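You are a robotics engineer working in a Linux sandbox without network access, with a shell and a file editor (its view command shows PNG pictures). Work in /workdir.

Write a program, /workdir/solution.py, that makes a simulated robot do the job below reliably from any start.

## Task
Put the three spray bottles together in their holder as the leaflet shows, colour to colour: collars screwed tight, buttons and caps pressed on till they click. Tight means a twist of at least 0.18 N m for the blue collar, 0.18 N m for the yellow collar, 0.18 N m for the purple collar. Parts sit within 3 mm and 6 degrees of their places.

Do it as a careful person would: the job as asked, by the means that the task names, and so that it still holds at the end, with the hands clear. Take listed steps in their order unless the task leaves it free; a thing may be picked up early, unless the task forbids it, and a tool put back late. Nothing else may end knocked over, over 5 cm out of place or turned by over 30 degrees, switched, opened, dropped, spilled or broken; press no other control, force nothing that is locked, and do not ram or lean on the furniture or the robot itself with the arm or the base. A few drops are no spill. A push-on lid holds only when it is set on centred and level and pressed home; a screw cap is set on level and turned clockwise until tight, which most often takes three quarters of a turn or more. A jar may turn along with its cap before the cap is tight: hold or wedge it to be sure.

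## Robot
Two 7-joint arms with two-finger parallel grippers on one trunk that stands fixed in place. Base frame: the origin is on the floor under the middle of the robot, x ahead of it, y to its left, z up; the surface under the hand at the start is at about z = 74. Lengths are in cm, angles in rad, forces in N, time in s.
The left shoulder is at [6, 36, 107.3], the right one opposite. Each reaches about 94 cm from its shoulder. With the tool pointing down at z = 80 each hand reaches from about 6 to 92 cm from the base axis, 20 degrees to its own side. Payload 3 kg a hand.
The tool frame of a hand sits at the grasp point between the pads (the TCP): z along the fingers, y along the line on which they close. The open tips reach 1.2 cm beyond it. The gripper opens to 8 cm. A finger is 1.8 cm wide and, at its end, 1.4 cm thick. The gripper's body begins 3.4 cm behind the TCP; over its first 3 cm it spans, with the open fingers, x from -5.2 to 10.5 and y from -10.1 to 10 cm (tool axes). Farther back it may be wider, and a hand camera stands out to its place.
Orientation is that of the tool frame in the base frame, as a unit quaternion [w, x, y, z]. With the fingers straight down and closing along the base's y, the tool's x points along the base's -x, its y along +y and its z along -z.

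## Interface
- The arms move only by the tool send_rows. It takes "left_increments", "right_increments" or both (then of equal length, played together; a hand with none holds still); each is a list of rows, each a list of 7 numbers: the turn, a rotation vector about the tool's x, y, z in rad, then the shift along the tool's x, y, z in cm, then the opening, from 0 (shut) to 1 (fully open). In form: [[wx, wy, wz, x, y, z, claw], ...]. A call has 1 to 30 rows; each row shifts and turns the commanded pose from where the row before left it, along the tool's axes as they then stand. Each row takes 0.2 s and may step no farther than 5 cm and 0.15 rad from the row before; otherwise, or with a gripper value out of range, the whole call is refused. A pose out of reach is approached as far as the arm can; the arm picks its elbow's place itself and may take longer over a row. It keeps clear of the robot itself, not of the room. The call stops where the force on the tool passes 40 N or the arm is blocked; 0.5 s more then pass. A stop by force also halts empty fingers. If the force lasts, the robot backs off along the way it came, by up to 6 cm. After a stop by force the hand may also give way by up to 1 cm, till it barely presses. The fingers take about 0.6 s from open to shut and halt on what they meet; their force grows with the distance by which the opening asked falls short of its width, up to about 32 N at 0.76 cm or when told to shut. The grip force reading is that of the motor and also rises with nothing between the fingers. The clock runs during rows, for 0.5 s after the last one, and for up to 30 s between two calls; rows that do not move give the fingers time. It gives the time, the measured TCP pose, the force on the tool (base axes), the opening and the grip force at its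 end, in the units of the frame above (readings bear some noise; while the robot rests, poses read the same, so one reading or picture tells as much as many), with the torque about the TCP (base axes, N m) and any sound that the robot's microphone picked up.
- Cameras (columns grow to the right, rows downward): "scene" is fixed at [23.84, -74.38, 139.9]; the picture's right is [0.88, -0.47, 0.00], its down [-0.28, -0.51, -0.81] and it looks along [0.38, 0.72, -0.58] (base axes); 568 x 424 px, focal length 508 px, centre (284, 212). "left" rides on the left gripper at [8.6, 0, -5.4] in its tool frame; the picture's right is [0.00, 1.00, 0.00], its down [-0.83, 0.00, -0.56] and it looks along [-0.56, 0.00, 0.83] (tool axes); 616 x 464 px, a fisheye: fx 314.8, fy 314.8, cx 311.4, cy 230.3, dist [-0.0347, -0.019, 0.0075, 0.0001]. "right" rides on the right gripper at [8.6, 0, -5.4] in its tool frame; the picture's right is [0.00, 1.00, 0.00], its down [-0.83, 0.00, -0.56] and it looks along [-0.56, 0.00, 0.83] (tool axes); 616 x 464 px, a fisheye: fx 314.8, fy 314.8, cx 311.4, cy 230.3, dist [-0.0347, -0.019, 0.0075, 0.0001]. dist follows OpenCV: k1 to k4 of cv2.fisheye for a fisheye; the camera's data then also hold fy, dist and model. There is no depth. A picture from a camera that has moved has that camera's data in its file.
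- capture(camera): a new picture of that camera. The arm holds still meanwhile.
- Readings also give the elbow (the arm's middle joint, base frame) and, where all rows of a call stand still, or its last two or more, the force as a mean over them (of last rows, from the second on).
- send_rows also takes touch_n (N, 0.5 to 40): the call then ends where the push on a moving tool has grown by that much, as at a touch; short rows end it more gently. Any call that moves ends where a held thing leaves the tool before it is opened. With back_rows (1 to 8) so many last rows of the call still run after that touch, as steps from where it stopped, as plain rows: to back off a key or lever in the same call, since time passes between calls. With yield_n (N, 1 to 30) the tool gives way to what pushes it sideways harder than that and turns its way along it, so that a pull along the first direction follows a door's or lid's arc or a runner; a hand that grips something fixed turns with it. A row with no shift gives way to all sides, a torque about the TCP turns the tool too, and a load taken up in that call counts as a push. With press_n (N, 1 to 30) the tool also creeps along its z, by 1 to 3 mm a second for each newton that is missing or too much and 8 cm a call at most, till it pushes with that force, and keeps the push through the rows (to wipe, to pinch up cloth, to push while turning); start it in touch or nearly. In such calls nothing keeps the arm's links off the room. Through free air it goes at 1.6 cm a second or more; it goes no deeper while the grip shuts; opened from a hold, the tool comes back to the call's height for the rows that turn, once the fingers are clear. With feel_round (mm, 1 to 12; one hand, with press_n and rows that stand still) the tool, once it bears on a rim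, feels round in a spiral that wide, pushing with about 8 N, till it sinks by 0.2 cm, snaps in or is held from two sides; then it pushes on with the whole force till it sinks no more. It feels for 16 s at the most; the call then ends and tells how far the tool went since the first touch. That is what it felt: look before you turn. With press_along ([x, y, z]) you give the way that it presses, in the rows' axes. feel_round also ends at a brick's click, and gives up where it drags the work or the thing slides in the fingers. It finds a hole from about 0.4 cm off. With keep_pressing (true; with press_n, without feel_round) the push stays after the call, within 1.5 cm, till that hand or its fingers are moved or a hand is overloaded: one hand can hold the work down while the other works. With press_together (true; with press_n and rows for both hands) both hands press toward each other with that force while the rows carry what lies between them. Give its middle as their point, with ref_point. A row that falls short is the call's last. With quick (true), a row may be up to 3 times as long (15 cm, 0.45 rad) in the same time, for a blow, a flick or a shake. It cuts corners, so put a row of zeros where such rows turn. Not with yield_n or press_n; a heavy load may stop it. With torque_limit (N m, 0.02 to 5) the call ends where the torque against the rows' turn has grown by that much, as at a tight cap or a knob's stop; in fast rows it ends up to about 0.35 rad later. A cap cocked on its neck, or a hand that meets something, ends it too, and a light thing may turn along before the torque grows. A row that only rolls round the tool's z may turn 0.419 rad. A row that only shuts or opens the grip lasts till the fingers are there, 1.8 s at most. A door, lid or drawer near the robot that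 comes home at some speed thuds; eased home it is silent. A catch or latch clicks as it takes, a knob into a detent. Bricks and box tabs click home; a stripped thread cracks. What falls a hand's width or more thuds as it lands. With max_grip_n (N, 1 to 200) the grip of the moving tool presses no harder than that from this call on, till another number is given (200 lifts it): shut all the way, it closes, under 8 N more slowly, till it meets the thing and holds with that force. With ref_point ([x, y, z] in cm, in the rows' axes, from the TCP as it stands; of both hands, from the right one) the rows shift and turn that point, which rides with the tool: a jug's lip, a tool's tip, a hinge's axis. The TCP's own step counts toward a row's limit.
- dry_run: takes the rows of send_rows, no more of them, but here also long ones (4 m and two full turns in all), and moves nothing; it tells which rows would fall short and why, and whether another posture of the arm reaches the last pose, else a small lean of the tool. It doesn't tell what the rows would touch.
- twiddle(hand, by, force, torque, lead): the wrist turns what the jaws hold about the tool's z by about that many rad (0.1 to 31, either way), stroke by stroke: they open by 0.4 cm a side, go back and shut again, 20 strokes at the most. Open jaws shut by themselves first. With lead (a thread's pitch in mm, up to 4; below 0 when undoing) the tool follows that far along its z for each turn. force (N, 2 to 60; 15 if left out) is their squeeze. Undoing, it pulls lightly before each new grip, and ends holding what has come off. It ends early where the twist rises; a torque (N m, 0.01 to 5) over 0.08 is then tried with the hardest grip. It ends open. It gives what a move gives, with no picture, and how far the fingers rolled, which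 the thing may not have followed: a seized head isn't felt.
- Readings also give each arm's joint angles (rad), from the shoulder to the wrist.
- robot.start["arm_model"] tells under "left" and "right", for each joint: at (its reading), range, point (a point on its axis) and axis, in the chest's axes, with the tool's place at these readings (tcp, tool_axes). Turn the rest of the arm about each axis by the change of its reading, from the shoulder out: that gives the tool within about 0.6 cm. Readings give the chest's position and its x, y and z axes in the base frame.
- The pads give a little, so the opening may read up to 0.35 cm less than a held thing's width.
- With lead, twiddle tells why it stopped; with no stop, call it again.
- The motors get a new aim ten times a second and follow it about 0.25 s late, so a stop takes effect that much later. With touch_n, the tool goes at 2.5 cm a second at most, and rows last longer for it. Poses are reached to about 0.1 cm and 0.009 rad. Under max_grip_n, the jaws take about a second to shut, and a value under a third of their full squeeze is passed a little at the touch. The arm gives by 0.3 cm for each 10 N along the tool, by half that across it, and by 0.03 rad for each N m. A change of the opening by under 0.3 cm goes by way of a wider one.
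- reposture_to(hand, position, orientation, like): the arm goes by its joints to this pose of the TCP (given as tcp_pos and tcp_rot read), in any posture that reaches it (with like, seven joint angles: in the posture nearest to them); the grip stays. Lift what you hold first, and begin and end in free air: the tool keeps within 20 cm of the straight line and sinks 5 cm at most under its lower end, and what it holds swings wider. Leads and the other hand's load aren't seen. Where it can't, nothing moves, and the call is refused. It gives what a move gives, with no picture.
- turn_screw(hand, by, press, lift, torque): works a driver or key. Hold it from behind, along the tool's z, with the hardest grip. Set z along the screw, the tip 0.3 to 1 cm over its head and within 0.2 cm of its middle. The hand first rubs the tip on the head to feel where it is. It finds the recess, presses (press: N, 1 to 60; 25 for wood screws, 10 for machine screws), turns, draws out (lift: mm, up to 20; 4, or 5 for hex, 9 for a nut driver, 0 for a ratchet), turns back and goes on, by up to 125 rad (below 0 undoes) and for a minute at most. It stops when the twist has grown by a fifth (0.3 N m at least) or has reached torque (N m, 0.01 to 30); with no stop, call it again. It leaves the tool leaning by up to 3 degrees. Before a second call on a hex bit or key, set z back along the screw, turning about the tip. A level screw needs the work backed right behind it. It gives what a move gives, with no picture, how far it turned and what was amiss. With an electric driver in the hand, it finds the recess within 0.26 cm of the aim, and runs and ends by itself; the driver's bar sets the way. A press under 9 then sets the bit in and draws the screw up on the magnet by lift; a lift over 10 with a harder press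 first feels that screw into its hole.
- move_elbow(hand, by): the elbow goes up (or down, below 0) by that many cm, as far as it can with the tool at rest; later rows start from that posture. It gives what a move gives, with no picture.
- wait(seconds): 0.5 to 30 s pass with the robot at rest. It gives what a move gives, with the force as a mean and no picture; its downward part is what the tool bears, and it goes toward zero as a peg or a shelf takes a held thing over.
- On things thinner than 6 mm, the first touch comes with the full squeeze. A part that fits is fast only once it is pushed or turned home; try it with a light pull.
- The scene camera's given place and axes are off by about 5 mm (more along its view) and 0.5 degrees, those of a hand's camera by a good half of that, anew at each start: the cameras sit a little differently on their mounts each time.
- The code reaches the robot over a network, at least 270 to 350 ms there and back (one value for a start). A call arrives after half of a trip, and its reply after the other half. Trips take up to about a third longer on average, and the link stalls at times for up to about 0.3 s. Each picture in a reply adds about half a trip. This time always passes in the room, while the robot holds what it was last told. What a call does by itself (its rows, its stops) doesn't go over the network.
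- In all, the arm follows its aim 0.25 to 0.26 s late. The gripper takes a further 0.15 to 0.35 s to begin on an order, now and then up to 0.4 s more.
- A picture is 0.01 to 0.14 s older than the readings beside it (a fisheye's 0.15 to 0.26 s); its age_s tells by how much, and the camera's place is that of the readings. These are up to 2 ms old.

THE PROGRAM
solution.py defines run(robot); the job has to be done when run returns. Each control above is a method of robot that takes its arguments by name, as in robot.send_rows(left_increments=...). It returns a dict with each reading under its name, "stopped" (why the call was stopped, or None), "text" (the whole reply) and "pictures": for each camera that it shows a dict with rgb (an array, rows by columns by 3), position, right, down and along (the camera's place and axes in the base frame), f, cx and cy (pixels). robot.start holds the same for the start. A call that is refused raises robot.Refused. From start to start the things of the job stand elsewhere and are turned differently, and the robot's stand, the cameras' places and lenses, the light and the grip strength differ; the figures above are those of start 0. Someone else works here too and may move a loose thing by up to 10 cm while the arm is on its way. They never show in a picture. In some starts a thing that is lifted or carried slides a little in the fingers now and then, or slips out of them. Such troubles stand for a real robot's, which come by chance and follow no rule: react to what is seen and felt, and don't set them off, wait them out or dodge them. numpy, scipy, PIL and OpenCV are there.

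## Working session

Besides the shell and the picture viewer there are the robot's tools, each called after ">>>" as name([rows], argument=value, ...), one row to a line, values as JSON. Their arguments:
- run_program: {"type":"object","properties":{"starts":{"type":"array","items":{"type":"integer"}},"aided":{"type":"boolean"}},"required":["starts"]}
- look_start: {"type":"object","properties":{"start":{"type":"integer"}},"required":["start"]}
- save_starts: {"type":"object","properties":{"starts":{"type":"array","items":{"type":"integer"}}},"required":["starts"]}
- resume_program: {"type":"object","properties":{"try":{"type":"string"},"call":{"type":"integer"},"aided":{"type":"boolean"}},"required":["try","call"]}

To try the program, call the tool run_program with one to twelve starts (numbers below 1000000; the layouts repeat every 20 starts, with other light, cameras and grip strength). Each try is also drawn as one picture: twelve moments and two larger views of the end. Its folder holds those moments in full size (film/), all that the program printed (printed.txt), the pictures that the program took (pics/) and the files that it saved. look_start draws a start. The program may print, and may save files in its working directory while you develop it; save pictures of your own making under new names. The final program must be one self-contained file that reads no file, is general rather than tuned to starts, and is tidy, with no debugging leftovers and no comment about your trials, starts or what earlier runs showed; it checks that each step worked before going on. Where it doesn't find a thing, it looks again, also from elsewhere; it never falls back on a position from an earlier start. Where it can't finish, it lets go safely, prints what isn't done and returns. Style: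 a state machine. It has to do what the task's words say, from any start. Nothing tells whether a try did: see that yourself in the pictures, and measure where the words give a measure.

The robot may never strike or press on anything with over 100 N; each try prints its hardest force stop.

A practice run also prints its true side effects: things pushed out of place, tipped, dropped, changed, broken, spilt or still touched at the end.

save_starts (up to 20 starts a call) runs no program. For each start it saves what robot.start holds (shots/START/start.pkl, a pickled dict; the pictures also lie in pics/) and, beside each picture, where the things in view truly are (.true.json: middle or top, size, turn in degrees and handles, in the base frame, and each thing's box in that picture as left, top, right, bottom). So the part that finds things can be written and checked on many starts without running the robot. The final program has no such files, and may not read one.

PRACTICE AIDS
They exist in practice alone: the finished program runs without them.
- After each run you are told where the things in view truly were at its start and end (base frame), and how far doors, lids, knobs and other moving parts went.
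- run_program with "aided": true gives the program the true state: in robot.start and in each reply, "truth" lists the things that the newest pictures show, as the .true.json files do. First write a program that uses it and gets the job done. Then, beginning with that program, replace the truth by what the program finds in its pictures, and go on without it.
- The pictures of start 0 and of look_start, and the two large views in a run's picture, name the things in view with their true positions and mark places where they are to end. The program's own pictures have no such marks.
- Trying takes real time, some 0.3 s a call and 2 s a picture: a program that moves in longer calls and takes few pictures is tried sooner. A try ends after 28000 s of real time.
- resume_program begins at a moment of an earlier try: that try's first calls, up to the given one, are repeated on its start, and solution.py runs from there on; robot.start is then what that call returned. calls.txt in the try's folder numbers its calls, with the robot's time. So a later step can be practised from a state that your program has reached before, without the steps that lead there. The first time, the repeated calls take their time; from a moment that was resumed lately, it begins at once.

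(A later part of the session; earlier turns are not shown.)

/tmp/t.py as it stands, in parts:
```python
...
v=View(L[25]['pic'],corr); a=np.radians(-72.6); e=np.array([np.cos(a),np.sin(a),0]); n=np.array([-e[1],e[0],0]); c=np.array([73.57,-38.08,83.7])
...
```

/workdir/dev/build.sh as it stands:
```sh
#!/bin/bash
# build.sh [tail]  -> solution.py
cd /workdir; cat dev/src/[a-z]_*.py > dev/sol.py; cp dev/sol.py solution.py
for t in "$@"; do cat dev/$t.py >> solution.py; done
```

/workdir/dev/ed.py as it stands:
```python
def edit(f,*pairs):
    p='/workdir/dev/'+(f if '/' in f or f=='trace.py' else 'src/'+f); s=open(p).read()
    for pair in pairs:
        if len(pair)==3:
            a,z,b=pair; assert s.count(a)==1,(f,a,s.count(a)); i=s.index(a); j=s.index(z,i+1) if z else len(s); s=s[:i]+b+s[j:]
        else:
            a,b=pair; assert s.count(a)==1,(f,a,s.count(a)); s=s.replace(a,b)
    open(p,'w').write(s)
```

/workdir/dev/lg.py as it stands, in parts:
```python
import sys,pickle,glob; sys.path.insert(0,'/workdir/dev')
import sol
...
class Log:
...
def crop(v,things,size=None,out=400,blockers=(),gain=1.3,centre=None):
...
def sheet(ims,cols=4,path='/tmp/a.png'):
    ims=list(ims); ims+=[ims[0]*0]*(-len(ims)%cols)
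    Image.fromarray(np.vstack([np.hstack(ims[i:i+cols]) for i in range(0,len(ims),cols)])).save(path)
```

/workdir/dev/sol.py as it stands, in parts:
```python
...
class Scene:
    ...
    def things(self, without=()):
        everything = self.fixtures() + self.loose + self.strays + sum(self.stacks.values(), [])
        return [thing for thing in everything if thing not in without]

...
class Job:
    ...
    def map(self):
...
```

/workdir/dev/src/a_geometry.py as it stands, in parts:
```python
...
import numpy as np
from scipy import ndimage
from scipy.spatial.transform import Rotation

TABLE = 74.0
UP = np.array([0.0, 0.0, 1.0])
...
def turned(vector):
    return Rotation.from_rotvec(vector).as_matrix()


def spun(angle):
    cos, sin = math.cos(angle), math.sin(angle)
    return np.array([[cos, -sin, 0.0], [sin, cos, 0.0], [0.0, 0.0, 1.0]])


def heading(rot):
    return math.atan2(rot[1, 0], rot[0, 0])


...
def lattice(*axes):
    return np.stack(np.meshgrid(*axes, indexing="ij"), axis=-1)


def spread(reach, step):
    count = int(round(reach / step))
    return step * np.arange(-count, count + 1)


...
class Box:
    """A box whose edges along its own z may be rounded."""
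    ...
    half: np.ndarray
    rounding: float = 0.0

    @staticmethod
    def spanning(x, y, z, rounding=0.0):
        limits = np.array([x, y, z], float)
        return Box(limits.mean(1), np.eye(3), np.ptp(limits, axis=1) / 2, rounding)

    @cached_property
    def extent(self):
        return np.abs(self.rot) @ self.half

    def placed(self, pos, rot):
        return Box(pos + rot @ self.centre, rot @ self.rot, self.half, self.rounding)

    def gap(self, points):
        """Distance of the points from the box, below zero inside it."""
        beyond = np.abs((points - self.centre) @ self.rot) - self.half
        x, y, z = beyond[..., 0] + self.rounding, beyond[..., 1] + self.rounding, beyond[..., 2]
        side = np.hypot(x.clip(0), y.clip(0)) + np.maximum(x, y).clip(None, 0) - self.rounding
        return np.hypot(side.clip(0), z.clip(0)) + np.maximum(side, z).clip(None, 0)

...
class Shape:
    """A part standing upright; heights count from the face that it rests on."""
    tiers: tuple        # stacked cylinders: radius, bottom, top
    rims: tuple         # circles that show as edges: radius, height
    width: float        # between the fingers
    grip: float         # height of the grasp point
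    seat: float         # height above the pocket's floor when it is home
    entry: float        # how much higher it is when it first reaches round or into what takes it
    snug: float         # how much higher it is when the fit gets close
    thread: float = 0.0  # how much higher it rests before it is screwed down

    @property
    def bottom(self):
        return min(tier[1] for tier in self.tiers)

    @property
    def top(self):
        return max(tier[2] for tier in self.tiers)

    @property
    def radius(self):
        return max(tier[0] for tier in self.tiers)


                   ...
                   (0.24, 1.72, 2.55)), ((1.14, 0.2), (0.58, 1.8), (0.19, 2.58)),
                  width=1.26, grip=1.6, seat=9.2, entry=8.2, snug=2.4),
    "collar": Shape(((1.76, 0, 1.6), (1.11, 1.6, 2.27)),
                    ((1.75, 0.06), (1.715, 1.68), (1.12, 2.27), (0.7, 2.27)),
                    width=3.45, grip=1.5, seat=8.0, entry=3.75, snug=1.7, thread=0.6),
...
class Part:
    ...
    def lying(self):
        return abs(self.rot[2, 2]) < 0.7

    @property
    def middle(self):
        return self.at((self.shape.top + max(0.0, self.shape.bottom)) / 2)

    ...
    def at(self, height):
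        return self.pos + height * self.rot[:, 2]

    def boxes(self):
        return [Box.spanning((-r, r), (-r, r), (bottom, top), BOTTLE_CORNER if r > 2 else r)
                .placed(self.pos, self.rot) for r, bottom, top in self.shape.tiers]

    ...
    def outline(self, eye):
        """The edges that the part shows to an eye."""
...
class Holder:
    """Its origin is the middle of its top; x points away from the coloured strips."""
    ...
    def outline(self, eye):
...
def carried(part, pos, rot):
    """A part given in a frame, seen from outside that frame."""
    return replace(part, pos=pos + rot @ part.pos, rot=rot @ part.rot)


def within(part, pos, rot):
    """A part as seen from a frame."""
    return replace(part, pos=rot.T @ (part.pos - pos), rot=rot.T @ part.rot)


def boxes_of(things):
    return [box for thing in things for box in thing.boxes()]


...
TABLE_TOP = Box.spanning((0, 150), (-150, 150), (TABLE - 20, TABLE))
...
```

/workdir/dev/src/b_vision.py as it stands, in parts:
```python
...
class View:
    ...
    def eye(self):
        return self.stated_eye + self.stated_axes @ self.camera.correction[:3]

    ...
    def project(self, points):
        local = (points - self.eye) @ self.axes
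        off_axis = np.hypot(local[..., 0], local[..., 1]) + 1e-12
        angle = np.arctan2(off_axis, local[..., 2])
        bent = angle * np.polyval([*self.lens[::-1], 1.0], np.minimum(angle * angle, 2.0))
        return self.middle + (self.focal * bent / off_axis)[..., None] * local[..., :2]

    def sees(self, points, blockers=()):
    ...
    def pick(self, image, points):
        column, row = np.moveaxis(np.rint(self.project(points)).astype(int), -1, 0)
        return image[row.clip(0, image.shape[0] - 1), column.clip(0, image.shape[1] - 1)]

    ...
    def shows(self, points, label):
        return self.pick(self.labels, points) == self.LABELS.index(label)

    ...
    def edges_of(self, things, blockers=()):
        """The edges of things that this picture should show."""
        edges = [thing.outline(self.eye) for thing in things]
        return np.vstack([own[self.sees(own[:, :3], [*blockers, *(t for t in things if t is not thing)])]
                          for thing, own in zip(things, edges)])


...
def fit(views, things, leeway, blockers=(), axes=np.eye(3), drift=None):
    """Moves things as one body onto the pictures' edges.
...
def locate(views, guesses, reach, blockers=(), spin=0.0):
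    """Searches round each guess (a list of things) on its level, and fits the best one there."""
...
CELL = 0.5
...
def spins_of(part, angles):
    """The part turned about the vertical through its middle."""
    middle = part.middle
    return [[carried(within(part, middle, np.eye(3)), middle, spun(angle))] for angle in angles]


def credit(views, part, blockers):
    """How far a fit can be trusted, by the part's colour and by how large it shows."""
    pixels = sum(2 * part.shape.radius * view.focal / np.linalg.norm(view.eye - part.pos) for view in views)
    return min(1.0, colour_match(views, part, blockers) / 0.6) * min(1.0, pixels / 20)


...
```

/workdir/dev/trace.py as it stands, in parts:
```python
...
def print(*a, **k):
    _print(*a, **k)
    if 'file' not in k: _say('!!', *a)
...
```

View /tmp/a.png

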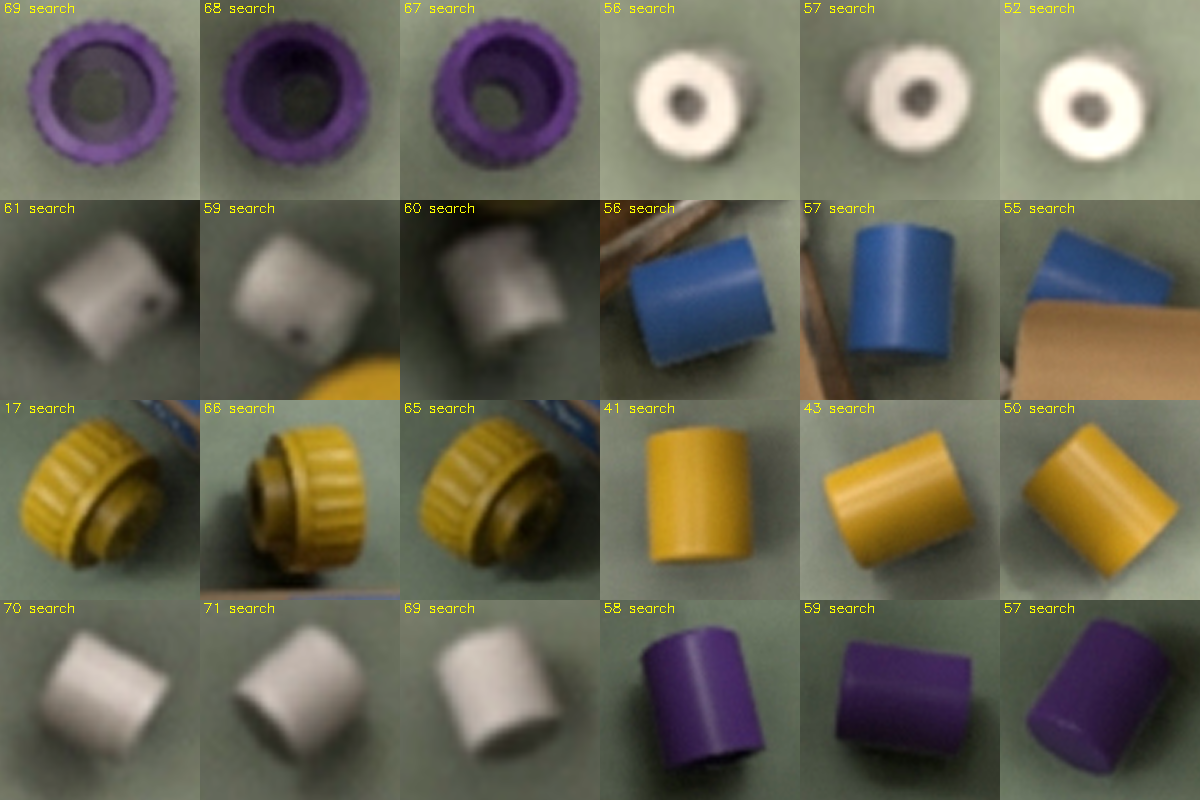

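```bash
cd /workdir; cp -r dev/src dev/src_v2; cat > /tmp/e1.py <<'EOF'
import sys; sys.path.insert(0,'/workdir/dev')
from ed import edit
edit('a_geometry.py',
("from scipy import ndimage\n","from scipy import ndimage, optimize\n"),
("((1.75, 0.06), (1.715, 1.68), (1.12, 2.27), (0.7, 2.27)),","((1.75, 0.06), (1.25, 0), (1.715, 1.68), (1.12, 2.27), (0.7, 2.27)),"),
("""        return abs(self.rot[2, 2]) < 0.7
""","""        return abs(self.rot[2, 2]) < 0.985

    @property
    def bearing(self):
        \"\"\"The way that a lying part's top points.\"\"\"
        return math.atan2(self.rot[1, 2], self.rot[0, 2])
"""),
("""    def boxes(self):
        return [Box.spanning((-r, r)""","""    def posed(self, rot):
        \"\"\"The part in another orientation, with its middle where it is.\"\"\"
        turned_part = replace(self, rot=rot)
        return replace(turned_part, pos=self.pos + self.middle - turned_part.middle)

    def boxes(self):
        return [Box.spanning((-r, r)"""),
)
edit('b_vision.py',
("""    @cached_property
    def faintest""","""    def strayness(self, label):
        \"\"\"For each pixel, by what angle it lies outside the patches of a colour.\"\"\"
        patches = ndimage.binary_fill_holes(self.labels == self.LABELS.index(label))
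        return ndimage.distance_transform_edt(~patches) / self.focal

    @cached_property
    def faintest"""),
("""    middle = part.middle
    return [[carried(within(part, middle, np.eye(3)), middle, spun(angle))] for angle in angles]
""","""    return [[part.posed(spun(angle) @ part.rot)] for angle in angles]
"""),
)
open('/workdir/dev/src/b_vision.py','a').write('''

# ---------------------------------------------------------------- finding a part that has fallen

def colour_clouds(views, model, centre, things):
    """Places round a point that show a part's colour from all sides, likeliest first."""
    heights = np.arange(TABLE + 0.7, TABLE + (15 if model.kind == "pump" else 8.5), CELL)
    points = lattice(centre[0] + spread(24, CELL), centre[1] + spread(24, CELL), heights)
    shown = np.array([view.shows(points, model.colour) for view in views])
    some = shown.sum(0) > 1
    spots, votes, doubts = points[some], 0, 0
    alike = [thing for thing in things if isinstance(thing, Leaflet) or getattr(thing, "colour", "") == model.colour]
    for view, hit in zip(views, shown[:, some]):
        seen = view.sees(spots, things)
        behind = view.eye + (spots - view.eye) * (view.eye[2] - TABLE) / (view.eye[2] - spots[:, 2:])
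        votes, doubts = votes + (seen & hit & view.sees(behind, alike)), doubts + (seen & ~hit)
    cloud = np.zeros(some.shape)
    cloud[some] = np.clip(votes - 1 - 2 * doubts, 0, 2) / 2
    size = min(model.shape.radius, model.shape.width / 2) / CELL
    score = ndimage.gaussian_filter(cloud, 0.5 * size) - ndimage.gaussian_filter(cloud, 1.5 * size)
    peaks = (score == ndimage.maximum_filter(score, 3 + 2 * int(size))) & (score > 0.04)
    spots = points[peaks][np.argsort(-score[peaks])]
    for box in boxes_of(things):
        spots = spots[box.gap(spots) > 0.2]
    return spots


def shrink_into(views, maps, part, blockers):
    """Moves a part till it shows inside the patches of its colour; also tells how far it still sticks out."""
    shape = part.shape
    skin = np.vstack([box.skin(max(0.7, 0.6 * shape.radius)) for box in Part(*part.name, np.zeros(3)).boxes()])
    for _ in range(2):
        arms = skin @ part.rot.T + part.pos - part.middle
        seen = [view.sees(part.middle + arms, blockers) for view in views]

        def excess(motion):
            points = part.middle + motion[:3] + arms @ turned(motion[3:] / shape.top).T
            angles = [ndimage.map_coordinates(image, view.project(points[mask]).T[::-1], order=1, mode="nearest")
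                      * np.linalg.norm(view.eye - part.middle) for view, image, mask in zip(views, maps, seen)]
            return np.concatenate([*angles, 0.03 * motion])

        result = optimize.least_squares(excess, np.full(6, 0.1), loss="soft_l1", f_scale=0.1, max_nfev=25, ftol=1e-3)
        part = replace(part, pos=part.pos + result.x[:3]).posed(turned(result.x[3:] / shape.top) @ part.rot)
    return part, np.abs(result.fun).mean()


def flipped(part):
    return part.posed(part.rot * [1, -1, -1])


def at_rest(part, level):
    """The part standing or lying on a level, in the way nearest to its present one."""
    if abs(part.rot[2, 2]) > 0.7:
        rot = spun(heading(part.rot)) * ([1, 1, 1] if part.rot[2, 2] > 0 else [1, -1, -1])
    else:
        rot = spun(part.bearing) @ turned([0, part.shape.lying_tilt, 0])
    part = part.posed(rot)
    return replace(part, pos=part.pos + (level - part.lowest) * UP)


def pin_down(views, rough, blockers):
    """Fits a roughly placed part to the edges: at rest on the table or the holder, or else propped up."""
    fits = []
    for level in (TABLE, TABLE + Holder.HEIGHT):
        guess = at_rest(rough, level)
        if abs(guess.middle[2] - rough.middle[2]) < 0.6 and guess.rot[:, 2] @ rough.rot[:, 2] > 0.9:
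            angles = spread(0.2, 0.05) if guess.lying or guess.kind == "bottle" else (0.0,)
            fits.append(locate(views, spins_of(guess, angles), 0.4, blockers, 0.1 * (len(angles) > 1)))
    free, support = fit(views, [rough], (0.3, 0.3, 0.3, 0.15, 0.15, 0.15), blockers)
    (part,), support = max(fits + [(free, support - 0.1)], key=lambda found: found[1])
    return part, support * credit(views, part, blockers)


def find_fallen(views, model, centre, things):
    """Parts like the model in any pose round a point, each with its score, best first."""
    maps, found = [view.strayness(model.colour) for view in views], []
    starts = [spun(angle) @ turned([0, math.pi / 2, 0]) for angle in np.arange(8) * math.pi / 4]
    starts += [spun(angle) * [1, up, up] for angle in (0, math.pi / 4) for up in (1, -1)]
    for spot in colour_clouds(views, model, centre, things)[:5]:
        blockers = [thing for thing in things if not isinstance(thing, Part) or np.linalg.norm(thing.pos - spot) < 20]
        guess = replace(model, pos=model.pos + spot - model.middle)
        rough = sorted((shrink_into(views, maps, guess.posed(rot), blockers) for rot in starts), key=lambda r: r[1])
        found.append(max((pin_down(views, part, blockers) for part, excess in rough[:4]), key=lambda item: item[1]))
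    return sorted(found, key=lambda item: -item[1])
''')
edit('a_geometry.py',
("""    thread: float = 0.0  # how much higher it rests before it is screwed down
""","""    thread: float = 0.0  # how much higher it rests before it is screwed down
    lying_tilt: float = math.pi / 2
"""),
("entry=8.2, snug=2.4),","entry=8.2, snug=2.4, lying_tilt=1.455),"))
EOF
python3 /tmp/e1.py; dev/build.sh; cat > dev/t_fall.py <<'EOF'
import sys,re,time; sys.path.insert(0,'/workdir/dev')
from lg import *
def cases(run):
    L=Log(run); idx=[i for i in range(len(L)) if L.L[i]['tag']=='search']; groups=[]
    for i in idx:
        if groups and groups[-1][-1]==i-1 and len(groups[-1])<3: groups[-1].append(i)
        else: groups.append([i])
    for g in groups:
        V=[L[i] for i in g]
        if len(V)>1 and V[0].job['lost'] is not None: yield V
def centre(p): return p.at((p.shape.top+p.shape.bottom)/2)
if __name__=='__main__':
  ims=[]
  for run in sys.argv[2:]:
    for V in cases(run):
        lost=V[0].job['lost']; sc=V[-1].scene
        if sys.argv[1] not in ('all',lost.kind): continue
        t0=time.time(); found=find_fallen(V,lost,lost.pos,sc.things()); dt=time.time()-t0
        T=[t for v in V[::-1] for t in v.truth if t['name'].split()[-1]==lost.kind and (lost.colour=='white' or t['name'].startswith(lost.colour))]
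        out=[]
        for p,s in found[:3]:
            t=min(T,key=lambda t:np.linalg.norm(centre(p)-t['centre'])) if T else None
            e=np.linalg.norm(centre(p)-t['centre']) if t else 99
            out.append(f"{s:.2f} err {e:.2f} tilt {math.degrees(p.tilt):.0f}/{t and t['tilt']}")
        print(run[-2:],V[0].n,len(V),lost,f'{dt:.1f}s',len(found),' | '.join(out),flush=True)
EOF
(python3 dev/t_fall.py all 022_start1 022_start2 022_start13 > /tmp/o1.txt 2>&1 &) ; python3 dev/t_fall.py all 022_start4 022_start6; sleep 45; cat /tmp/o1.txt
```

```text
t4 17 3 yellow bottle 9.2s 5 0.93 err 0.04 tilt 90/90 | 0.57 err 3.46 tilt 158/90 | 0.14 err 26.42 tilt 33/90
t4 21 3 blue bottle 3.5s 2 0.95 err 0.06 tilt 0/0 | 0.23 err 15.56 tilt 24/0
t4 25 3 button 5.7s 5 0.73 err 17.73 tilt 90/0 | 0.66 err 0.19 tilt 90/0 | 0.36 err 11.61 tilt 90/0
t4 29 3 purple bottle 2.1s 1 0.88 err 0.06 tilt 0/0
t4 33 3 yellow cap 3.6s 3 0.88 err 0.06 tilt 0/0 | -0.00 err 20.30 tilt 84/0 | -0.00 err 18.00 tilt 76/0
t4 37 3 purple collar 2.3s 2 0.47 err 0.49 tilt 97/0 | 0.00 err 18.94 tilt 24/0
t4 41 3 pump 8.2s 5 0.80 err 0.08 tilt 83/83 | 0.80 err 0.08 tilt 83/83 | 0.53 err 25.21 tilt 109/83
t4 45 3 pump 7.6s 5 0.82 err 0.20 tilt 83/83 | 0.81 err 0.22 tilt 83/83 | 0.81 err 0.20 tilt 83/83
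t4 49 3 purple cap 3.0s 2 0.90 err 0.04 tilt 0/0 | -0.00 err 30.13 tilt 135/0
t4 53 3 blue cap 2.7s 2 0.91 err 0.08 tilt 90/90 | 0.22 err 20.58 tilt 71/90
t4 57 3 button 8.0s 5 0.83 err 0.05 tilt 0/0 | 0.59 err 17.76 tilt 180/0 | 0.27 err 6.50 tilt 93/0
t4 62 3 button 6.0s 5 0.95 err 0.06 tilt 0/0 | 0.86 err 0.03 tilt 180/0 | 0.71 err 0.07 tilt 180/93
t4 67 3 yellow collar 7.6s 5 0.93 err 0.08 tilt 0/0 | 0.46 err 17.01 tilt 128/0 | 0.40 err 16.65 tilt 90/0
t4 71 3 pump 8.3s 5 0.80 err 0.23 tilt 83/83 | 0.78 err 0.33 tilt 83/89 | 0.78 err 0.33 tilt 83/89
t6 17 3 yellow collar 2.8s 2 0.86 err 0.04 tilt 90/90 | 0.00 err 6.37 tilt 144/90
t6 21 3 blue bottle 2.7s 2 0.89 err 0.05 tilt 0/0 | -0.00 err 50.67 tilt 125/0
t6 25 3 yellow cap 5.2s 3 0.83 err 0.05 tilt 0/0 | 0.54 err 18.31 tilt 152/0 | 0.00 err 12.90 tilt 90/0
t6 29 3 pump 8.3s 5 0.75 err 0.10 tilt 90/90 | 0.54 err 3.78 tilt 178/90 | 0.48 err 6.39 tilt 11/90
t6 33 3 button 5.8s 5 0.90 err 0.08 tilt 180/180 | 0.53 err 8.71 tilt 92/180 | 0.52 err 9.45 tilt 152/180
t6 37 3 button 7.3s 5 0.88 err 0.09 tilt 0/180 | 0.50 err 9.67 tilt 0/180 | 0.34 err 21.17 tilt 90/0
t6 41 3 pump 7.2s 5 0.86 err 0.09 tilt 83/83 | 0.85 err 0.10 tilt 83/83 | 0.85 err 0.09 tilt 83/83
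t6 45 3 button 4.8s 5 0.67 err 8.10 tilt 108/180 | 0.60 err 20.64 tilt 90/88 | 0.57 err 19.87 tilt 90/88
t6 49 3 pump 7.1s 5 0.74 err 0.15 tilt 83/83 | 0.40 err 2.66 tilt 0/41 | 0.27 err 20.54 tilt 43/41
t6 53 3 purple bottle 2.1s 1 0.84 err 0.08 tilt 0/0
t6 57 3 purple cap 2.8s 2 0.39 err 0.38 tilt 158/90 | 0.00 err 18.90 tilt 90/90
t6 61 3 blue collar 4.0s 3 0.89 err 0.12 tilt 0/0 | 0.37 err 28.34 tilt 135/0 | 0.00 err 11.19 tilt 18/0
t6 65 3 purple collar 4.9s 3 0.51 err 86.46 tilt 90/90 | 0.38 err 91.01 tilt 144/90 | 0.00 err 87.11 tilt 180/90
t6 69 3 blue cap 1.8s 1 0.73 err 71.12 tilt 128/91
t6 73 3 yellow bottle 6.7s 5 0.50 err 18.68 tilt 42/90 | 0.49 err 3.41 tilt 163/90 | 0.43 err 19.12 tilt 35/90
t1 17 3 purple bottle 4.1s 2 0.53 err 5.19 tilt 159/90 | 0.42 err 3.81 tilt 160/90
t1 21 3 button 7.1s 5 0.85 err 0.04 tilt 0/0 | 0.27 err 20.90 tilt 4/0 | 0.11 err 22.05 tilt 29/0
t1 25 3 blue cap 4.7s 3 0.88 err 0.08 tilt 90/90 | 0.82 err 32.21 tilt 124/90 | 0.00 err 34.43 tilt 107/90
t1 29 3 pump 8.6s 5 0.37 err 16.20 tilt 28/91 | 0.21 err 12.66 tilt 0/0 | 0.13 err 9.38 tilt 48/0
t1 34 3 yellow cap 3.3s 2 0.88 err 0.10 tilt 0/0 | 0.00 err 8.80 tilt 90/0
t1 38 3 button 7.4s 5 0.87 err 0.04 tilt 180/0 | 0.82 err 0.04 tilt 180/180 | 0.64 err 11.42 tilt 81/0
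t1 43 3 purple cap 5.8s 3 0.92 err 0.01 tilt 0/0 | 0.33 err 27.87 tilt 7/0 | -0.00 err 21.91 tilt 73/0
t1 47 3 blue bottle 8.2s 5 0.69 err 0.11 tilt 90/90 | 0.69 err 0.11 tilt 90/90 | 0.48 err 25.38 tilt 31/90
t1 51 3 pump 7.5s 5 0.49 err 13.13 tilt 18/0 | 0.44 err 11.48 tilt 33/83 | 0.42 err 1.69 tilt 122/91
t1 55 3 pump 7.2s 5 0.89 err 0.09 tilt 83/83 | 0.78 err 0.24 tilt 93/91 | 0.47 err 10.04 tilt 26/83
t1 59 3 button 5.3s 5 0.57 err 0.34 tilt 166/90 | 0.49 err 9.84 tilt 31/0 | 0.47 err 13.10 tilt 90/0
t1 63 3 yellow bottle 7.6s 5 0.91 err 0.11 tilt 90/90 | 0.63 err 3.50 tilt 164/90 | 0.42 err 18.74 tilt 39/90
t1 67 3 purple collar 5.1s 4 0.48 err 0.66 tilt 90/180 | 0.46 err 16.53 tilt 129/180 | 0.45 err 25.15 tilt 77/180
t2 17 3 pump 8.7s 5 0.54 err 23.25 tilt 83/0 | 0.49 err 32.25 tilt 83/83 | 0.48 err 7.33 tilt 6/83
t2 21 3 button 5.5s 5 0.93 err 0.10 tilt 0/0 | 0.59 err 12.19 tilt 83/0 | 0.58 err 7.15 tilt 32/0
t2 25 3 purple cap 2.7s 2 0.95 err 0.02 tilt 0/0 | 0.00 err 19.53 tilt 93/0
t2 29 3 button 5.9s 5 0.88 err 0.05 tilt 0/0 | 0.84 err 0.06 tilt 180/0 | 0.60 err 7.52 tilt 180/0
t2 33 3 pump 8.5s 5 0.83 err 0.08 tilt 83/83 | 0.55 err 20.35 tilt 49/83 | 0.50 err 6.61 tilt 161/83
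t2 37 3 pump 7.8s 5 0.86 err 0.08 tilt 83/83 | 0.84 err 0.17 tilt 83/83 | 0.45 err 7.21 tilt 12/83
t2 43 3 blue bottle 3.9s 3 0.71 err 0.07 tilt 90/90 | 0.71 err 0.07 tilt 90/90 | 0.19 err 25.46 tilt 26/90
t2 47 3 blue collar 4.8s 4 0.90 err 0.05 tilt 0/0 | 0.52 err 20.46 tilt 90/0 | 0.27 err 14.70 tilt 0/0
t2 51 3 button 6.2s 5 0.90 err 0.06 tilt 180/180 | 0.68 err 5.49 tilt 90/0 | 0.61 err 0.21 tilt 164/0
t2 55 3 purple collar 1.3s 1 0.45 err 0.37 tilt 99/0
t2 59 3 purple bottle 4.0s 3 0.98 err 0.08 tilt 90/90 | 0.98 err 0.08 tilt 90/90 | 0.59 err 25.89 tilt 27/90
t2 63 3 yellow cap 2.3s 2 0.91 err 0.13 tilt 90/90 | 0.00 err 43.49 tilt 90/90
t2 67 3 yellow bottle 4.5s 3 0.97 err 0.03 tilt 0/0 | 0.28 err 28.10 tilt 50/0 | 0.00 err 21.42 tilt 78/0
t2 71 3 yellow collar 5.2s 4 0.49 err 0.42 tilt 101/0 | 0.45 err 33.26 tilt 164/0 | 0.37 err 35.29 tilt 89/0
13 17 3 purple collar 1.0s 1 0.41 err 0.41 tilt 93/0
13 21 3 purple bottle 2.8s 2 0.98 err 0.04 tilt 0/0 | 0.39 err 23.27 tilt 45/0
13 25 3 pump 7.1s 5 0.88 err 0.07 tilt 83/83 | 0.88 err 0.07 tilt 83/83 | 0.47 err 20.37 tilt 8/0
13 29 3 yellow bottle 3.8s 3 0.94 err 0.03 tilt 0/0 | 0.19 err 26.90 tilt 57/0 | 0.13 err 29.10 tilt 60/0
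13 33 3 pump 8.3s 5 0.84 err 0.21 tilt 83/83 | 0.84 err 0.21 tilt 83/83 | 0.80 err 0.14 tilt 83/83
13 37 3 pump 6.6s 5 0.89 err 0.15 tilt 83/83 | 0.87 err 0.07 tilt 83/83 | 0.87 err 0.07 tilt 83/83
13 41 3 yellow cap 4.7s 4 0.90 err 0.06 tilt 90/90 | 0.00 err 24.01 tilt 119/90 | 0.00 err 10.01 tilt 14/90
13 45 3 blue collar 3.0s 2 0.65 err 0.49 tilt 175/0 | 0.29 err 39.46 tilt 147/0
```

```bash
cd /workdir; cat > /tmp/v5.py <<'EOF'
import sys; sys.path.insert(0,'/workdir/dev')
from t_fall import *
ims=[]
for arg in sys.argv[1:]:
    s,n,k=map(int,arg.split(':'))
    V=[V for V in cases(f'022_start{s}') if V[0].n==n][0]
    lost=V[0].job['lost']; sc=V[-1].scene
    found=find_fallen(V,lost,lost.pos,sc.things()); p,score=found[max(k,0)]
    T=[t for v in V[::-1] for t in v.truth if t['name'].split()[-1]==lost.kind and (lost.colour=='white' or t['name'].startswith(lost.colour))]
    t=min(T,key=lambda t:np.linalg.norm(lost.pos[:2]-t['centre'][:2])+10*(t['tilt']==0 and lost.kind=='pump')); c=np.array(t['centre']) if k<0 else p.middle
    print(arg,p,p.middle,score,t['centre'],colour_clouds(V,lost,lost.pos,sc.things())[:8].tolist())
    for v in V:
        d=np.linalg.norm(v.eye-c); ims.append(crop(v,[p],size=315*{'pump':8,'bottle':8}.get(lost.kind,4)/d,centre=c,out=215,gain=1.1,blockers=sc.things()))
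sheet(ims,6)
EOF
python3 /tmp/v5.py 4:25:0 6:57:-1 6:69:0 6:73:-1 1:17:-1 1:25:1 1:29:-1 1:51:-1 1:59:-1 2:17:-1 6:49:-1 6:45:0
```

```text
4:25:0 button [ 54.23 -26.22  74.75] 0.7341772151898734 [39.1, -9.4, 74.7] [[33.342056800930386, -17.351842443924532, 79.7], [29.842056800930386, -15.851842443924532, 76.7], [27.342056800930386, -15.351842443924532, 74.7], [53.342056800930386, -26.351842443924532, 74.7], [37.342056800930386, -9.851842443924532, 75.2], [39.842056800930386, -9.351842443924532, 74.7], [54.842056800930386, 7.148157556075468, 80.2], [32.342056800930386, -19.851842443924532, 75.7]]
6:57:-1 purple cap [ 65.27 -32.77  75.26] 0.3943820224719101 [65.1, -32.8, 75.6] [[65.23857082871078, -32.5847894619648, 75.2], [51.23857082871078, -20.084789461964807, 77.7]]
6:69:0 blue cap [ 60.47 -10.23  75.28] 0.7315789473684211 [52.7, -17.9, 1.6] [[60.438921640953616, -10.824647432805051, 74.7]]
6:73:-1 yellow bottle [47.32 -4.03 73.82] 0.49868421052631584 [64.0, -12.1, 76.1] [[60.82908579551655, -12.650848399243067, 76.7], [46.82908579551655, -5.150848399243067, 74.7], [45.82908579551655, -23.150848399243067, 74.7], [67.32908579551655, -12.150848399243067, 77.2], [50.82908579551655, -12.150848399243067, 77.7], [57.82908579551655, -4.150848399243067, 74.7]]
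1:17:-1 purple bottle [59.12  5.25 71.14] 0.533955857385399 [58.7, 6.7, 76.1] [[56.95635092375918, 4.416916627994897, 78.2], [60.45635092375918, 9.416916627994897, 76.7]]
1:25:1 blue cap [57.45 -1.57 75.55] 0.8183673469387756 [46.6, -31.9, 75.6] [[47.05000340238851, -30.46944930370747, 75.7], [41.05000340238851, 0.030550696292529267, 77.7], [56.05000340238851, -0.9694493037074707, 74.7]]
1:29:-1 pump [ 57.89 -31.66  75.7 ] 0.36638655462184877 [43.7, -30.8, 75.2] [[58.11942343521371, -31.43518090249178, 74.7], [33.11942343521371, -48.43518090249178, 87.2], [55.61942343521371, -49.93518090249178, 83.2], [54.11942343521371, -48.93518090249178, 85.7], [37.11942343521371, -48.43518090249178, 86.7], [32.61942343521371, -49.43518090249178, 84.7], [52.11942343521371, -47.93518090249178, 88.7], [43.61942343521371, -22.43518090249178, 75.2]]
1:51:-1 pump [ 53.   -39.71  76.34] 0.49183673469387756 [44.4, -30.6, 75.2] [[57.89521390586283, -31.564768714382918, 75.7], [53.39521390586283, -40.06476871438292, 75.2], [43.39521390586283, -21.564768714382918, 74.7], [42.89521390586283, -26.564768714382918, 75.7], [31.895213905862832, -43.56476871438292, 88.2], [27.895213905862832, -50.56476871438292, 78.7], [30.395213905862832, -44.06476871438292, 86.7], [29.395213905862832, -45.56476871438292, 84.7]]
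1:59:-1 button [ 37.41 -14.78  74.99] 0.5727272727272728 [37.6, -14.8, 74.7] [[37.71428721276507, -14.888737284672999, 75.2], [53.71428721276507, -22.388737284673, 76.2], [53.21428721276507, -17.888737284673, 76.7], [54.71428721276507, -18.888737284673, 74.7], [54.21428721276507, -16.888737284673, 74.7], [43.21428721276507, -27.388737284673, 74.7], [33.71428721276507, -8.888737284672999, 78.2], [52.71428721276507, -11.888737284672999, 74.7]]
2:17:-1 pump [ 66.46 -11.56  75.29] 0.536036036036036 [38.7, -17.3, 74.8] [[36.86431777386625, -13.446525796043534, 75.2], [44.36431777386625, -21.946525796043534, 74.7], [66.36431777386625, -10.946525796043534, 74.7], [66.86431777386625, -7.9465257960435345, 74.7], [40.86431777386625, -22.446525796043534, 74.7], [64.86431777386625, -19.946525796043534, 74.7], [65.36431777386625, -16.946525796043534, 74.7], [65.86431777386625, -13.946525796043534, 74.7]]
6:49:-1 pump [ 66.33 -33.35  75.29] 0.7380952380952381 [54.8, -38.7, 83.5] [[56.74805260345592, -36.53014098276321, 86.7], [66.74805260345592, -33.03014098276321, 74.7], [42.74805260345592, -50.53014098276321, 88.7], [45.24805260345592, -58.53014098276321, 74.7], [41.74805260345592, -51.53014098276321, 87.2], [61.74805260345592, -22.030140982763207, 79.7], [48.24805260345592, -57.53014098276321, 76.7], [45.74805260345592, -57.53014098276321, 76.7]]
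6:45:0 button [ 54.12 -26.39  74.14] 0.6681159420289855 [54.7, -11.0, 75.5] [[53.42035671024254, -20.563229783131277, 77.7], [53.92035671024254, -26.563229783131277, 74.7], [73.42035671024254, -2.563229783131277, 74.7], [74.42035671024254, 5.436770216868723, 74.7], [73.92035671024254, 1.436770216868723, 74.7], [49.92035671024254, -24.063229783131277, 77.7], [61.92035671024254, -24.063229783131277, 74.7], [72.42035671024254, -11.063229783131277, 74.7]]
```

View /tmp/a.png

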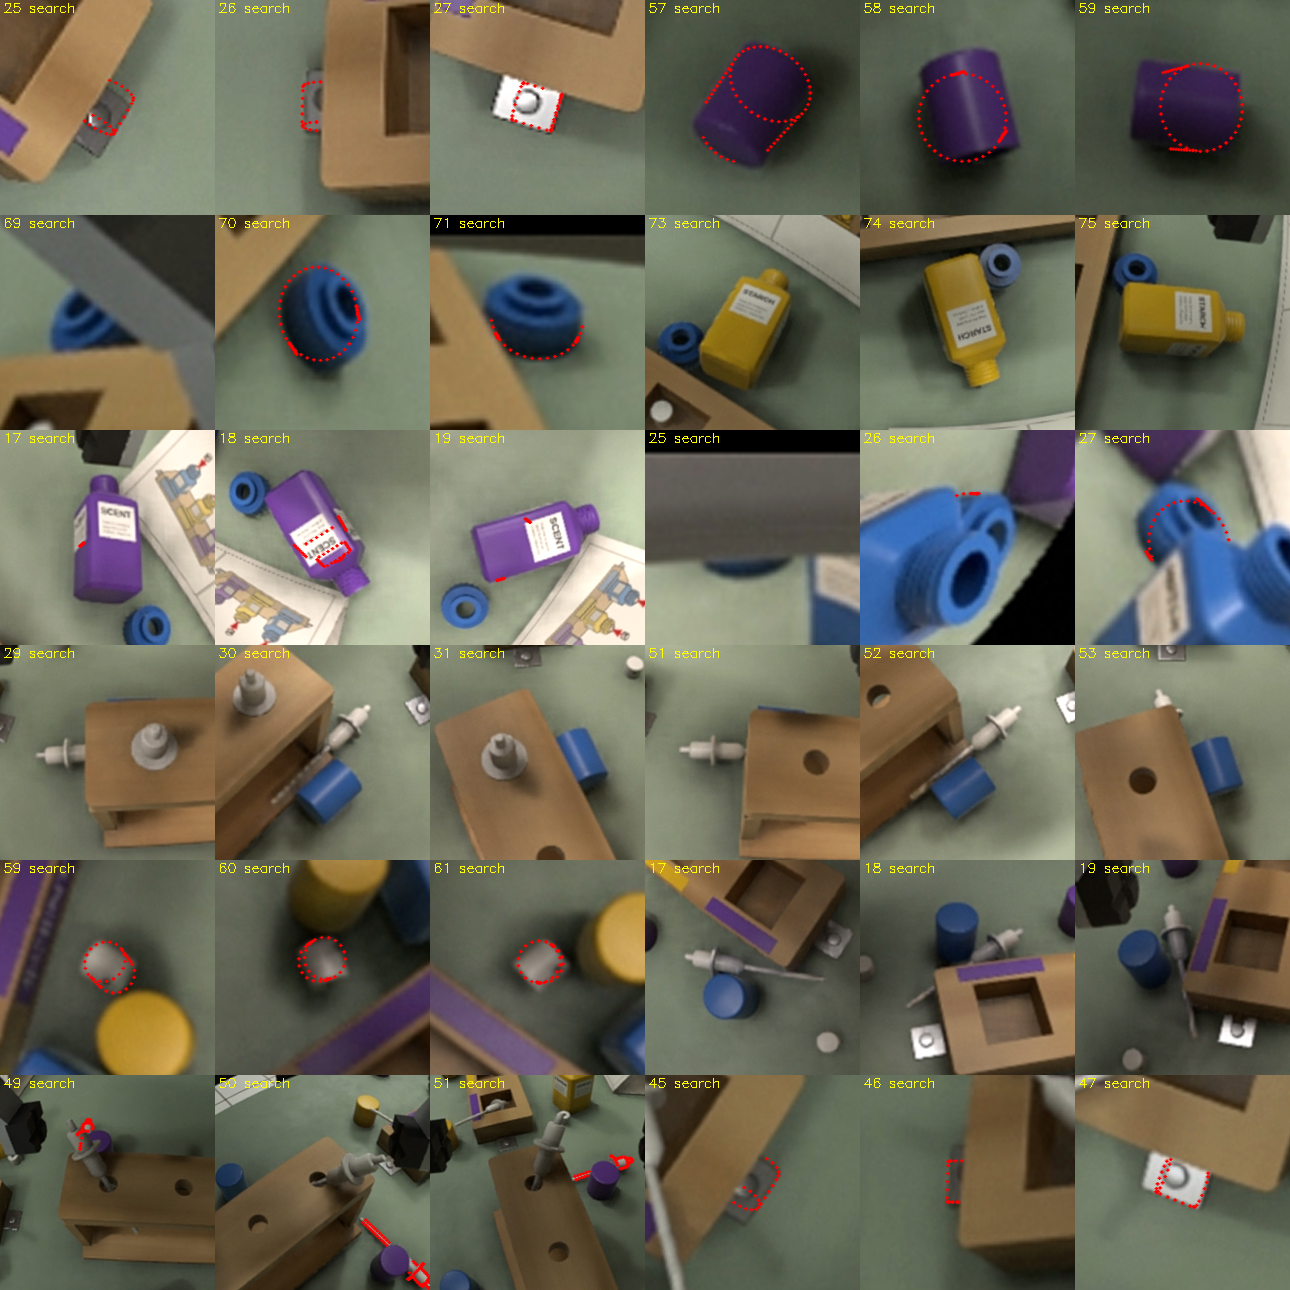

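```bash
cd /workdir; cat > /tmp/e2.py <<'EOF'
import sys; sys.path.insert(0,'/workdir/dev')
from ed import edit
edit('b_vision.py',
("    def strayness","    @cached_property\n    def faintest","""    def patches(self, colour):
        return ndimage.binary_fill_holes(self.labels == self.LABELS.index(colour))

"""),
("def colour_clouds",None,'''def colour_clouds(views, model, centre, reach, things):
    """Places round a point that show a part's colour from all sides, likeliest first."""
    heights = np.arange(TABLE + 0.7, TABLE + (15 if model.kind == "pump" else 8.5), CELL)
    points = lattice(centre[0] + spread(reach, CELL), centre[1] + spread(reach, CELL), heights)
    shown = np.array([view.pick(view.patches(model.colour), points) for view in views])
    some = shown.sum(0) > 1
    spots, votes, doubts = points[some], 0, 0
    alike = [thing for thing in things if isinstance(thing, Leaflet) or getattr(thing, "colour", "") == model.colour]
    for view, hit in zip(views, shown[:, some]):
        seen = view.sees(spots, things)
        behind = view.eye + (spots - view.eye) * (view.eye[2] - TABLE) / (view.eye[2] - spots[:, 2:])
        votes, doubts = votes + (seen & hit & view.sees(behind, alike)), doubts + (seen & ~hit)
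    cloud = np.zeros(some.shape)
    cloud[some] = np.clip(votes - 1 - 2 * doubts, 0, 2) / 2
    size = model.shape.width / 2 / CELL
    score = ndimage.gaussian_filter(cloud, 0.5 * size) - ndimage.gaussian_filter(cloud, 1.5 * size)
    peaks = (score == ndimage.maximum_filter(score, 3 + 2 * int(size))) & (score > 0.04)
    spots = points[peaks][np.argsort(-score[peaks])]
    for box in boxes_of(things):
        spots = spots[box.gap(spots) > 0.2]
    return spots


def shrink_into(views, maps, part, blockers, freedom):
    """Moves a part till it shows inside the patches of its colour; also tells how far it still sticks out.

    maps hold each pixel's distance from those patches; freedom marks the shifts and turns allowed.
    """
    skin = np.vstack([box.skin(max(0.7, 0.6 * part.shape.radius)) for box in Part(*part.name, np.zeros(3)).boxes()])
    scale = np.diag([1.0] * 3 + [1 / part.shape.top] * 3)[:, np.flatnonzero(freedom)]
    for _ in range(2):
        arms = skin @ part.rot.T + part.pos - part.middle
        seen = [view.sees(part.middle + arms, blockers) for view in views]

        def excess(amounts):
            motion = scale @ amounts
            points = part.middle + motion[:3] + arms @ turned(motion[3:]).T
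            beside = [ndimage.map_coordinates(image, view.project(points[mask]).T[::-1], order=1, mode="nearest")
                      * np.linalg.norm(view.eye - part.middle) / view.focal for view, image, mask in zip(views, maps, seen)]
            return np.concatenate([*beside, 3 * (TABLE - 0.1 - points[:, 2]).clip(0), 0.03 * amounts])

        result = optimize.least_squares(excess, np.full(scale.shape[1], 0.1), loss="soft_l1", f_scale=0.1, ftol=0.01)
        motion = scale @ result.x
        part = replace(part, pos=part.pos + motion[:3]).posed(turned(motion[3:]) @ part.rot)
    return part, np.abs(result.fun).mean()


def resting_poses(model, spot, things):
    """A part upright, upside down and lying in several ways, on whatever is under a spot."""
    tops = [box.centre[2] + box.extent[2] for box in boxes_of(things) if box.gap(np.r_[spot[:2], box.centre[2]]) < 0.3]
    level = max([TABLE] + [top for top in tops if top < spot[2]])
    rots = [spun(angle) @ turned([0, model.shape.lying_tilt, 0]) for angle in np.arange(8) * math.pi / 4]
    if model.kind != "pump":
        rots += [spun(angle) * [1, up, up] for angle in (0, math.pi / 4)[:1 + (model.kind == "bottle")] for up in (1, -1)]
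    parts = [replace(model, pos=model.pos + spot - model.middle).posed(rot) for rot in rots]
    return [replace(part, pos=part.pos + (level - part.lowest) * UP) for part in parts]


def likeliest(trials, count):
    """Of parts with their errors, the best ones whose axes differ."""
    parts = [part for part, _ in sorted(trials, key=lambda trial: trial[1])]
    return [part for i, part in enumerate(parts) if all(part.rot[:, 2] @ other.rot[:, 2] < 0.98 for other in parts[:i])][:count]


def plausibility(views, part, blockers):
    """Lowers the score of a fit that shows little, lies inside another thing or lacks the colour."""
    shown = sum(len(view.edges_of([part], blockers)) / len(part.outline(view.eye)) for view in views)
    apart = all(box.gap(part.middle) > 0.35 * part.shape.width for box in boxes_of(blockers) + [TABLE_TOP])
    return apart * min(1.0, shown / 1.5) * credit(views, part, blockers)


def pin_down(views, maps, model, spot, blockers):
    """The pose of a part at a spot, with its score: at rest on something level, or else propped up."""
    trials = [shrink_into(views, maps, part, blockers, (1, 1, 0, 0, 0, 1)) for part in resting_poses(model, spot, blockers)]
    lying = likeliest([trial for trial in trials if trial[0].lying], 3)
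    fits = []
    for part in lying + likeliest([trial for trial in trials if not trial[0].lying], 2):
        step = 0.2 / (part.shape.top - part.shape.bottom)
        angles = spread(0.3, step) if part.lying or part.kind == "bottle" else (0.0,)
        fits.append(locate(views, spins_of(part, angles), 0.6, blockers, 0.1 * (len(angles) > 1)))
    starts = [replace(part, pos=part.pos + spot - part.middle) for part in lying]
    for part in likeliest([shrink_into(views, maps, start, blockers, [1] * 6) for start in starts], 2):
        found, support = fit(views, [part], (0.3, 0.3, 0.3, 0.15, 0.15, 0.15), blockers)
        fits.append((found, support - 0.1))
    return max(((part, support * plausibility(views, part, blockers)) for (part,), support in fits), key=lambda item: item[1])


def find_fallen(views, model, centre, reach, things):
    """Parts like the model in any pose round a point, each with its score, best first."""
    maps, found = [ndimage.distance_transform_edt(~view.patches(model.colour)) for view in views], []
    for spot in colour_clouds(views, model, centre, reach, things)[:5]:
        blockers = [thing for thing in things if not isinstance(thing, Part) or np.linalg.norm(thing.pos - spot) < 20]
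        found.append(pin_down(views, maps, model, spot, blockers))
    return sorted(found, key=lambda item: -item[1])
'''))
edit('a_geometry.py',("""    @property
    def bearing(self):
        \"\"\"The way that a lying part's top points.\"\"\"
        return math.atan2(self.rot[1, 2], self.rot[0, 2])

""",""))
EOF
python3 /tmp/e2.py; dev/build.sh; sed -i 's/find_fallen(V,lost,lost.pos,sc.things())/find_fallen(V,lost,lost.pos,24,sc.things())/; s/colour_clouds(V,lost,lost.pos,sc.things())\[:8\].tolist()/colour_clouds(V,lost,lost.pos,24,sc.things())[:6].round(1).tolist()/' dev/t_fall.py /tmp/v5.py
(python3 dev/t_fall.py all 022_start1 022_start2 > /tmp/o1.txt 2>&1 &) ; python3 dev/t_fall.py all 022_start4 022_start6 022_start13 > /tmp/o2.txt; cat /tmp/o1.txt /tmp/o2.txt | sed 's/ err / /g; s/ tilt / /g'
```

```text
t1 17 3 purple bottle 4.6s 2 0.96 0.07 90/90 | 0.87 0.05 90/90
t1 21 3 button 5.3s 5 0.85 0.04 0/0 | 0.53 23.82 90/0 | 0.34 25.14 90/0
t1 25 3 blue cap 3.3s 3 0.50 0.57 180/90 | 0.38 32.83 90/90 | 0.33 30.73 0/90
t1 29 3 pump 8.7s 5 0.39 11.24 83/91 | 0.35 18.05 83/91 | 0.32 14.30 83/0
t1 34 3 yellow cap 2.5s 2 0.87 0.10 0/0 | 0.31 7.80 180/0
t1 38 3 button 4.5s 5 0.85 0.04 180/0 | 0.80 0.04 180/180 | 0.62 11.46 98/0
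t1 43 3 purple cap 2.9s 3 0.89 0.01 0/0 | 0.61 28.64 0/0 | 0.30 18.92 90/0
t1 47 3 blue bottle 7.4s 4 0.69 0.11 90/90 | 0.44 23.23 180/90 | 0.37 25.47 180/90
t1 51 3 pump 7.9s 5 0.74 0.40 83/91 | 0.53 21.57 83/0 | 0.40 11.39 83/91
t1 55 3 pump 7.9s 5 0.78 0.39 83/91 | 0.45 11.44 83/91 | 0.40 9.85 83/91
t1 59 3 button 4.2s 5 0.69 14.95 90/0 | 0.68 0.21 90/90 | 0.67 14.95 90/0
Traceback (most recent call last):
  File "/workdir/dev/t_fall.py", line 18, in <module>
    t0=time.time(); found=find_fallen(V,lost,lost.pos,24,sc.things()); dt=time.time()-t0
                          ~~~~~~~~~~~^^^^^^^^^^^^^^^^^^^^^^^^^^^^^^^^
  File "/workdir/dev/sol.py", line 884, in find_fallen
    found.append(pin_down(views, maps, model, spot, blockers))
                 ~~~~~~~~^^^^^^^^^^^^^^^^^^^^^^^^^^^^^^^^^^^^
  File "/workdir/dev/sol.py", line 876, in pin_down
    return max(((part, support * plausibility(views, part, blockers)) for (part,), support in fits), key=lambda item: item[1])
  File "/workdir/dev/sol.py", line 876, in <genexpr>
    return max(((part, support * plausibility(views, part, blockers)) for (part,), support in fits), key=lambda item: item[1])
                                 ~~~~~~~~~~~~^^^^^^^^^^^^^^^^^^^^^^^
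  File "/workdir/dev/sol.py", line 858, in plausibility
    shown = sum(len(view.edges_of([part], blockers)) / len(part.outline(view.eye)) for view in views)
  File "/workdir/dev/sol.py", line 858, in <genexpr>
    shown = sum(len(view.edges_of([part], blockers)) / len(part.outline(view.eye)) for view in views)
                ~~~~~~~~~~~~~~~~~~~~~~~~~~~~~~~~~~~~~^~~~~~~~~~~~~~~~~~~~~~~~~~~~~
ZeroDivisionError: division by zero
t4 17 3 yellow bottle 8.3s 4 0.93 0.04 90/90 | 0.18 24.12 90/90 | 0.00 35.58 90/90
t4 21 3 blue bottle 4.5s 2 0.95 0.06 0/0 | 0.14 14.51 90/0
t4 25 3 button 5.2s 5 0.63 17.74 90/0 | 0.44 11.79 90/0 | 0.34 9.89 180/0
t4 29 3 purple bottle 2.2s 1 0.87 0.06 0/0
t4 33 3 yellow cap 3.0s 3 0.90 0.06 0/0 | 0.00 16.82 90/0 | 0.00 15.89 90/0
t4 37 3 purple collar 2.0s 2 0.48 0.88 90/0 | 0.25 18.98 90/0
t4 41 3 pump 7.2s 5 0.79 0.08 83/83 | 0.79 0.09 83/83 | 0.46 13.46 75/83
t4 45 3 pump 7.8s 5 0.82 0.19 83/83 | 0.81 0.22 83/83 | 0.80 0.18 83/83
t4 49 3 purple cap 2.0s 2 0.90 0.04 0/0 | 0.36 24.20 90/0
t4 53 3 blue cap 2.2s 2 0.90 0.08 90/90 | 0.27 18.54 90/90
t4 57 3 button 5.9s 5 0.83 0.05 0/0 | 0.60 17.60 90/0 | 0.36 6.45 90/0
t4 62 3 button 3.7s 5 0.95 0.06 0/0 | 0.86 0.07 90/93 | 0.84 0.03 0/0
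t4 67 3 yellow collar 6.2s 5 0.53 17.85 90/0 | 0.53 16.02 90/0 | 0.49 18.00 90/0
t4 71 3 pump 7.8s 5 0.80 0.23 83/83 | 0.78 0.34 83/89 | 0.78 0.33 83/89
t6 17 3 yellow collar 2.4s 2 0.86 0.04 90/90 | 0.29 8.42 90/90
t6 21 3 blue bottle 4.0s 2 0.82 0.05 0/0 | 0.25 23.63 180/0
t6 25 3 yellow cap 2.9s 3 0.82 0.03 180/0 | 0.60 17.29 180/0 | 0.36 11.49 90/0
t6 29 3 pump 8.8s 5 0.59 0.73 83/90 | 0.54 2.43 83/90 | 0.49 3.86 83/90
t6 33 3 button 4.4s 5 0.89 0.08 180/180 | 0.59 7.81 90/180 | 0.54 17.40 90/0
t6 37 3 button 4.8s 5 0.87 0.09 180/180 | 0.59 9.42 0/0 | 0.32 17.98 90/0
t6 41 3 pump 7.7s 5 0.85 0.09 83/83 | 0.85 0.09 83/83 | 0.73 0.14 82/83
t6 45 3 button 3.7s 5 0.59 9.69 90/180 | 0.55 8.02 0/180 | 0.00 19.91 90/88
t6 49 3 pump 6.7s 5 0.74 0.15 83/83 | 0.46 7.57 83/116 | 0.42 5.75 83/41
t6 53 3 purple bottle 2.3s 1 0.84 0.08 0/0
t6 57 3 purple cap 2.9s 2 0.89 0.12 90/90 | 0.22 18.39 90/90
t6 61 3 blue collar 4.9s 3 0.47 0.73 90/0 | 0.47 29.35 90/0 | 0.14 11.65 90/0
t6 65 3 purple collar 2.7s 3 0.54 86.28 90/90 | 0.40 91.83 90/90 | 0.40 90.89 90/90
t6 69 3 blue cap 0.8s 1 0.65 71.08 54/91Traceback (most recent call last):
  File "/workdir/dev/t_fall.py", line 18, in <module>
    t0=time.time(); found=find_fallen(V,lost,lost.pos,24,sc.things()); dt=time.time()-t0
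                          ~~~~~~~~~~~^^^^^^^^^^^^^^^^^^^^^^^^^^^^^^^^
  File "/workdir/dev/sol.py", line 884, in find_fallen
    found.append(pin_down(views, maps, model, spot, blockers))
                 ~~~~~~~~^^^^^^^^^^^^^^^^^^^^^^^^^^^^^^^^^^^^
  File "/workdir/dev/sol.py", line 876, in pin_down
    return max(((part, support * plausibility(views, part, blockers)) for (part,), support in fits), key=lambda item: item[1])
  File "/workdir/dev/sol.py", line 876, in <genexpr>
    return max(((part, support * plausibility(views, part, blockers)) for (part,), support in fits), key=lambda item: item[1])
                                 ~~~~~~~~~~~~^^^^^^^^^^^^^^^^^^^^^^^
  File "/workdir/dev/sol.py", line 858, in plausibility
    shown = sum(len(view.edges_of([part], blockers)) / len(part.outline(view.eye)) for view in views)
  File "/workdir/dev/sol.py", line 858, in <genexpr>
    shown = sum(len(view.edges_of([part], blockers)) / len(part.outline(view.eye)) for view in views)
                ~~~~~~~~~~~~~~~~~~~~~~~~~~~~~~~~~~~~~^~~~~~~~~~~~~~~~~~~~~~~~~~~~~
ZeroDivisionError: division by zero
```

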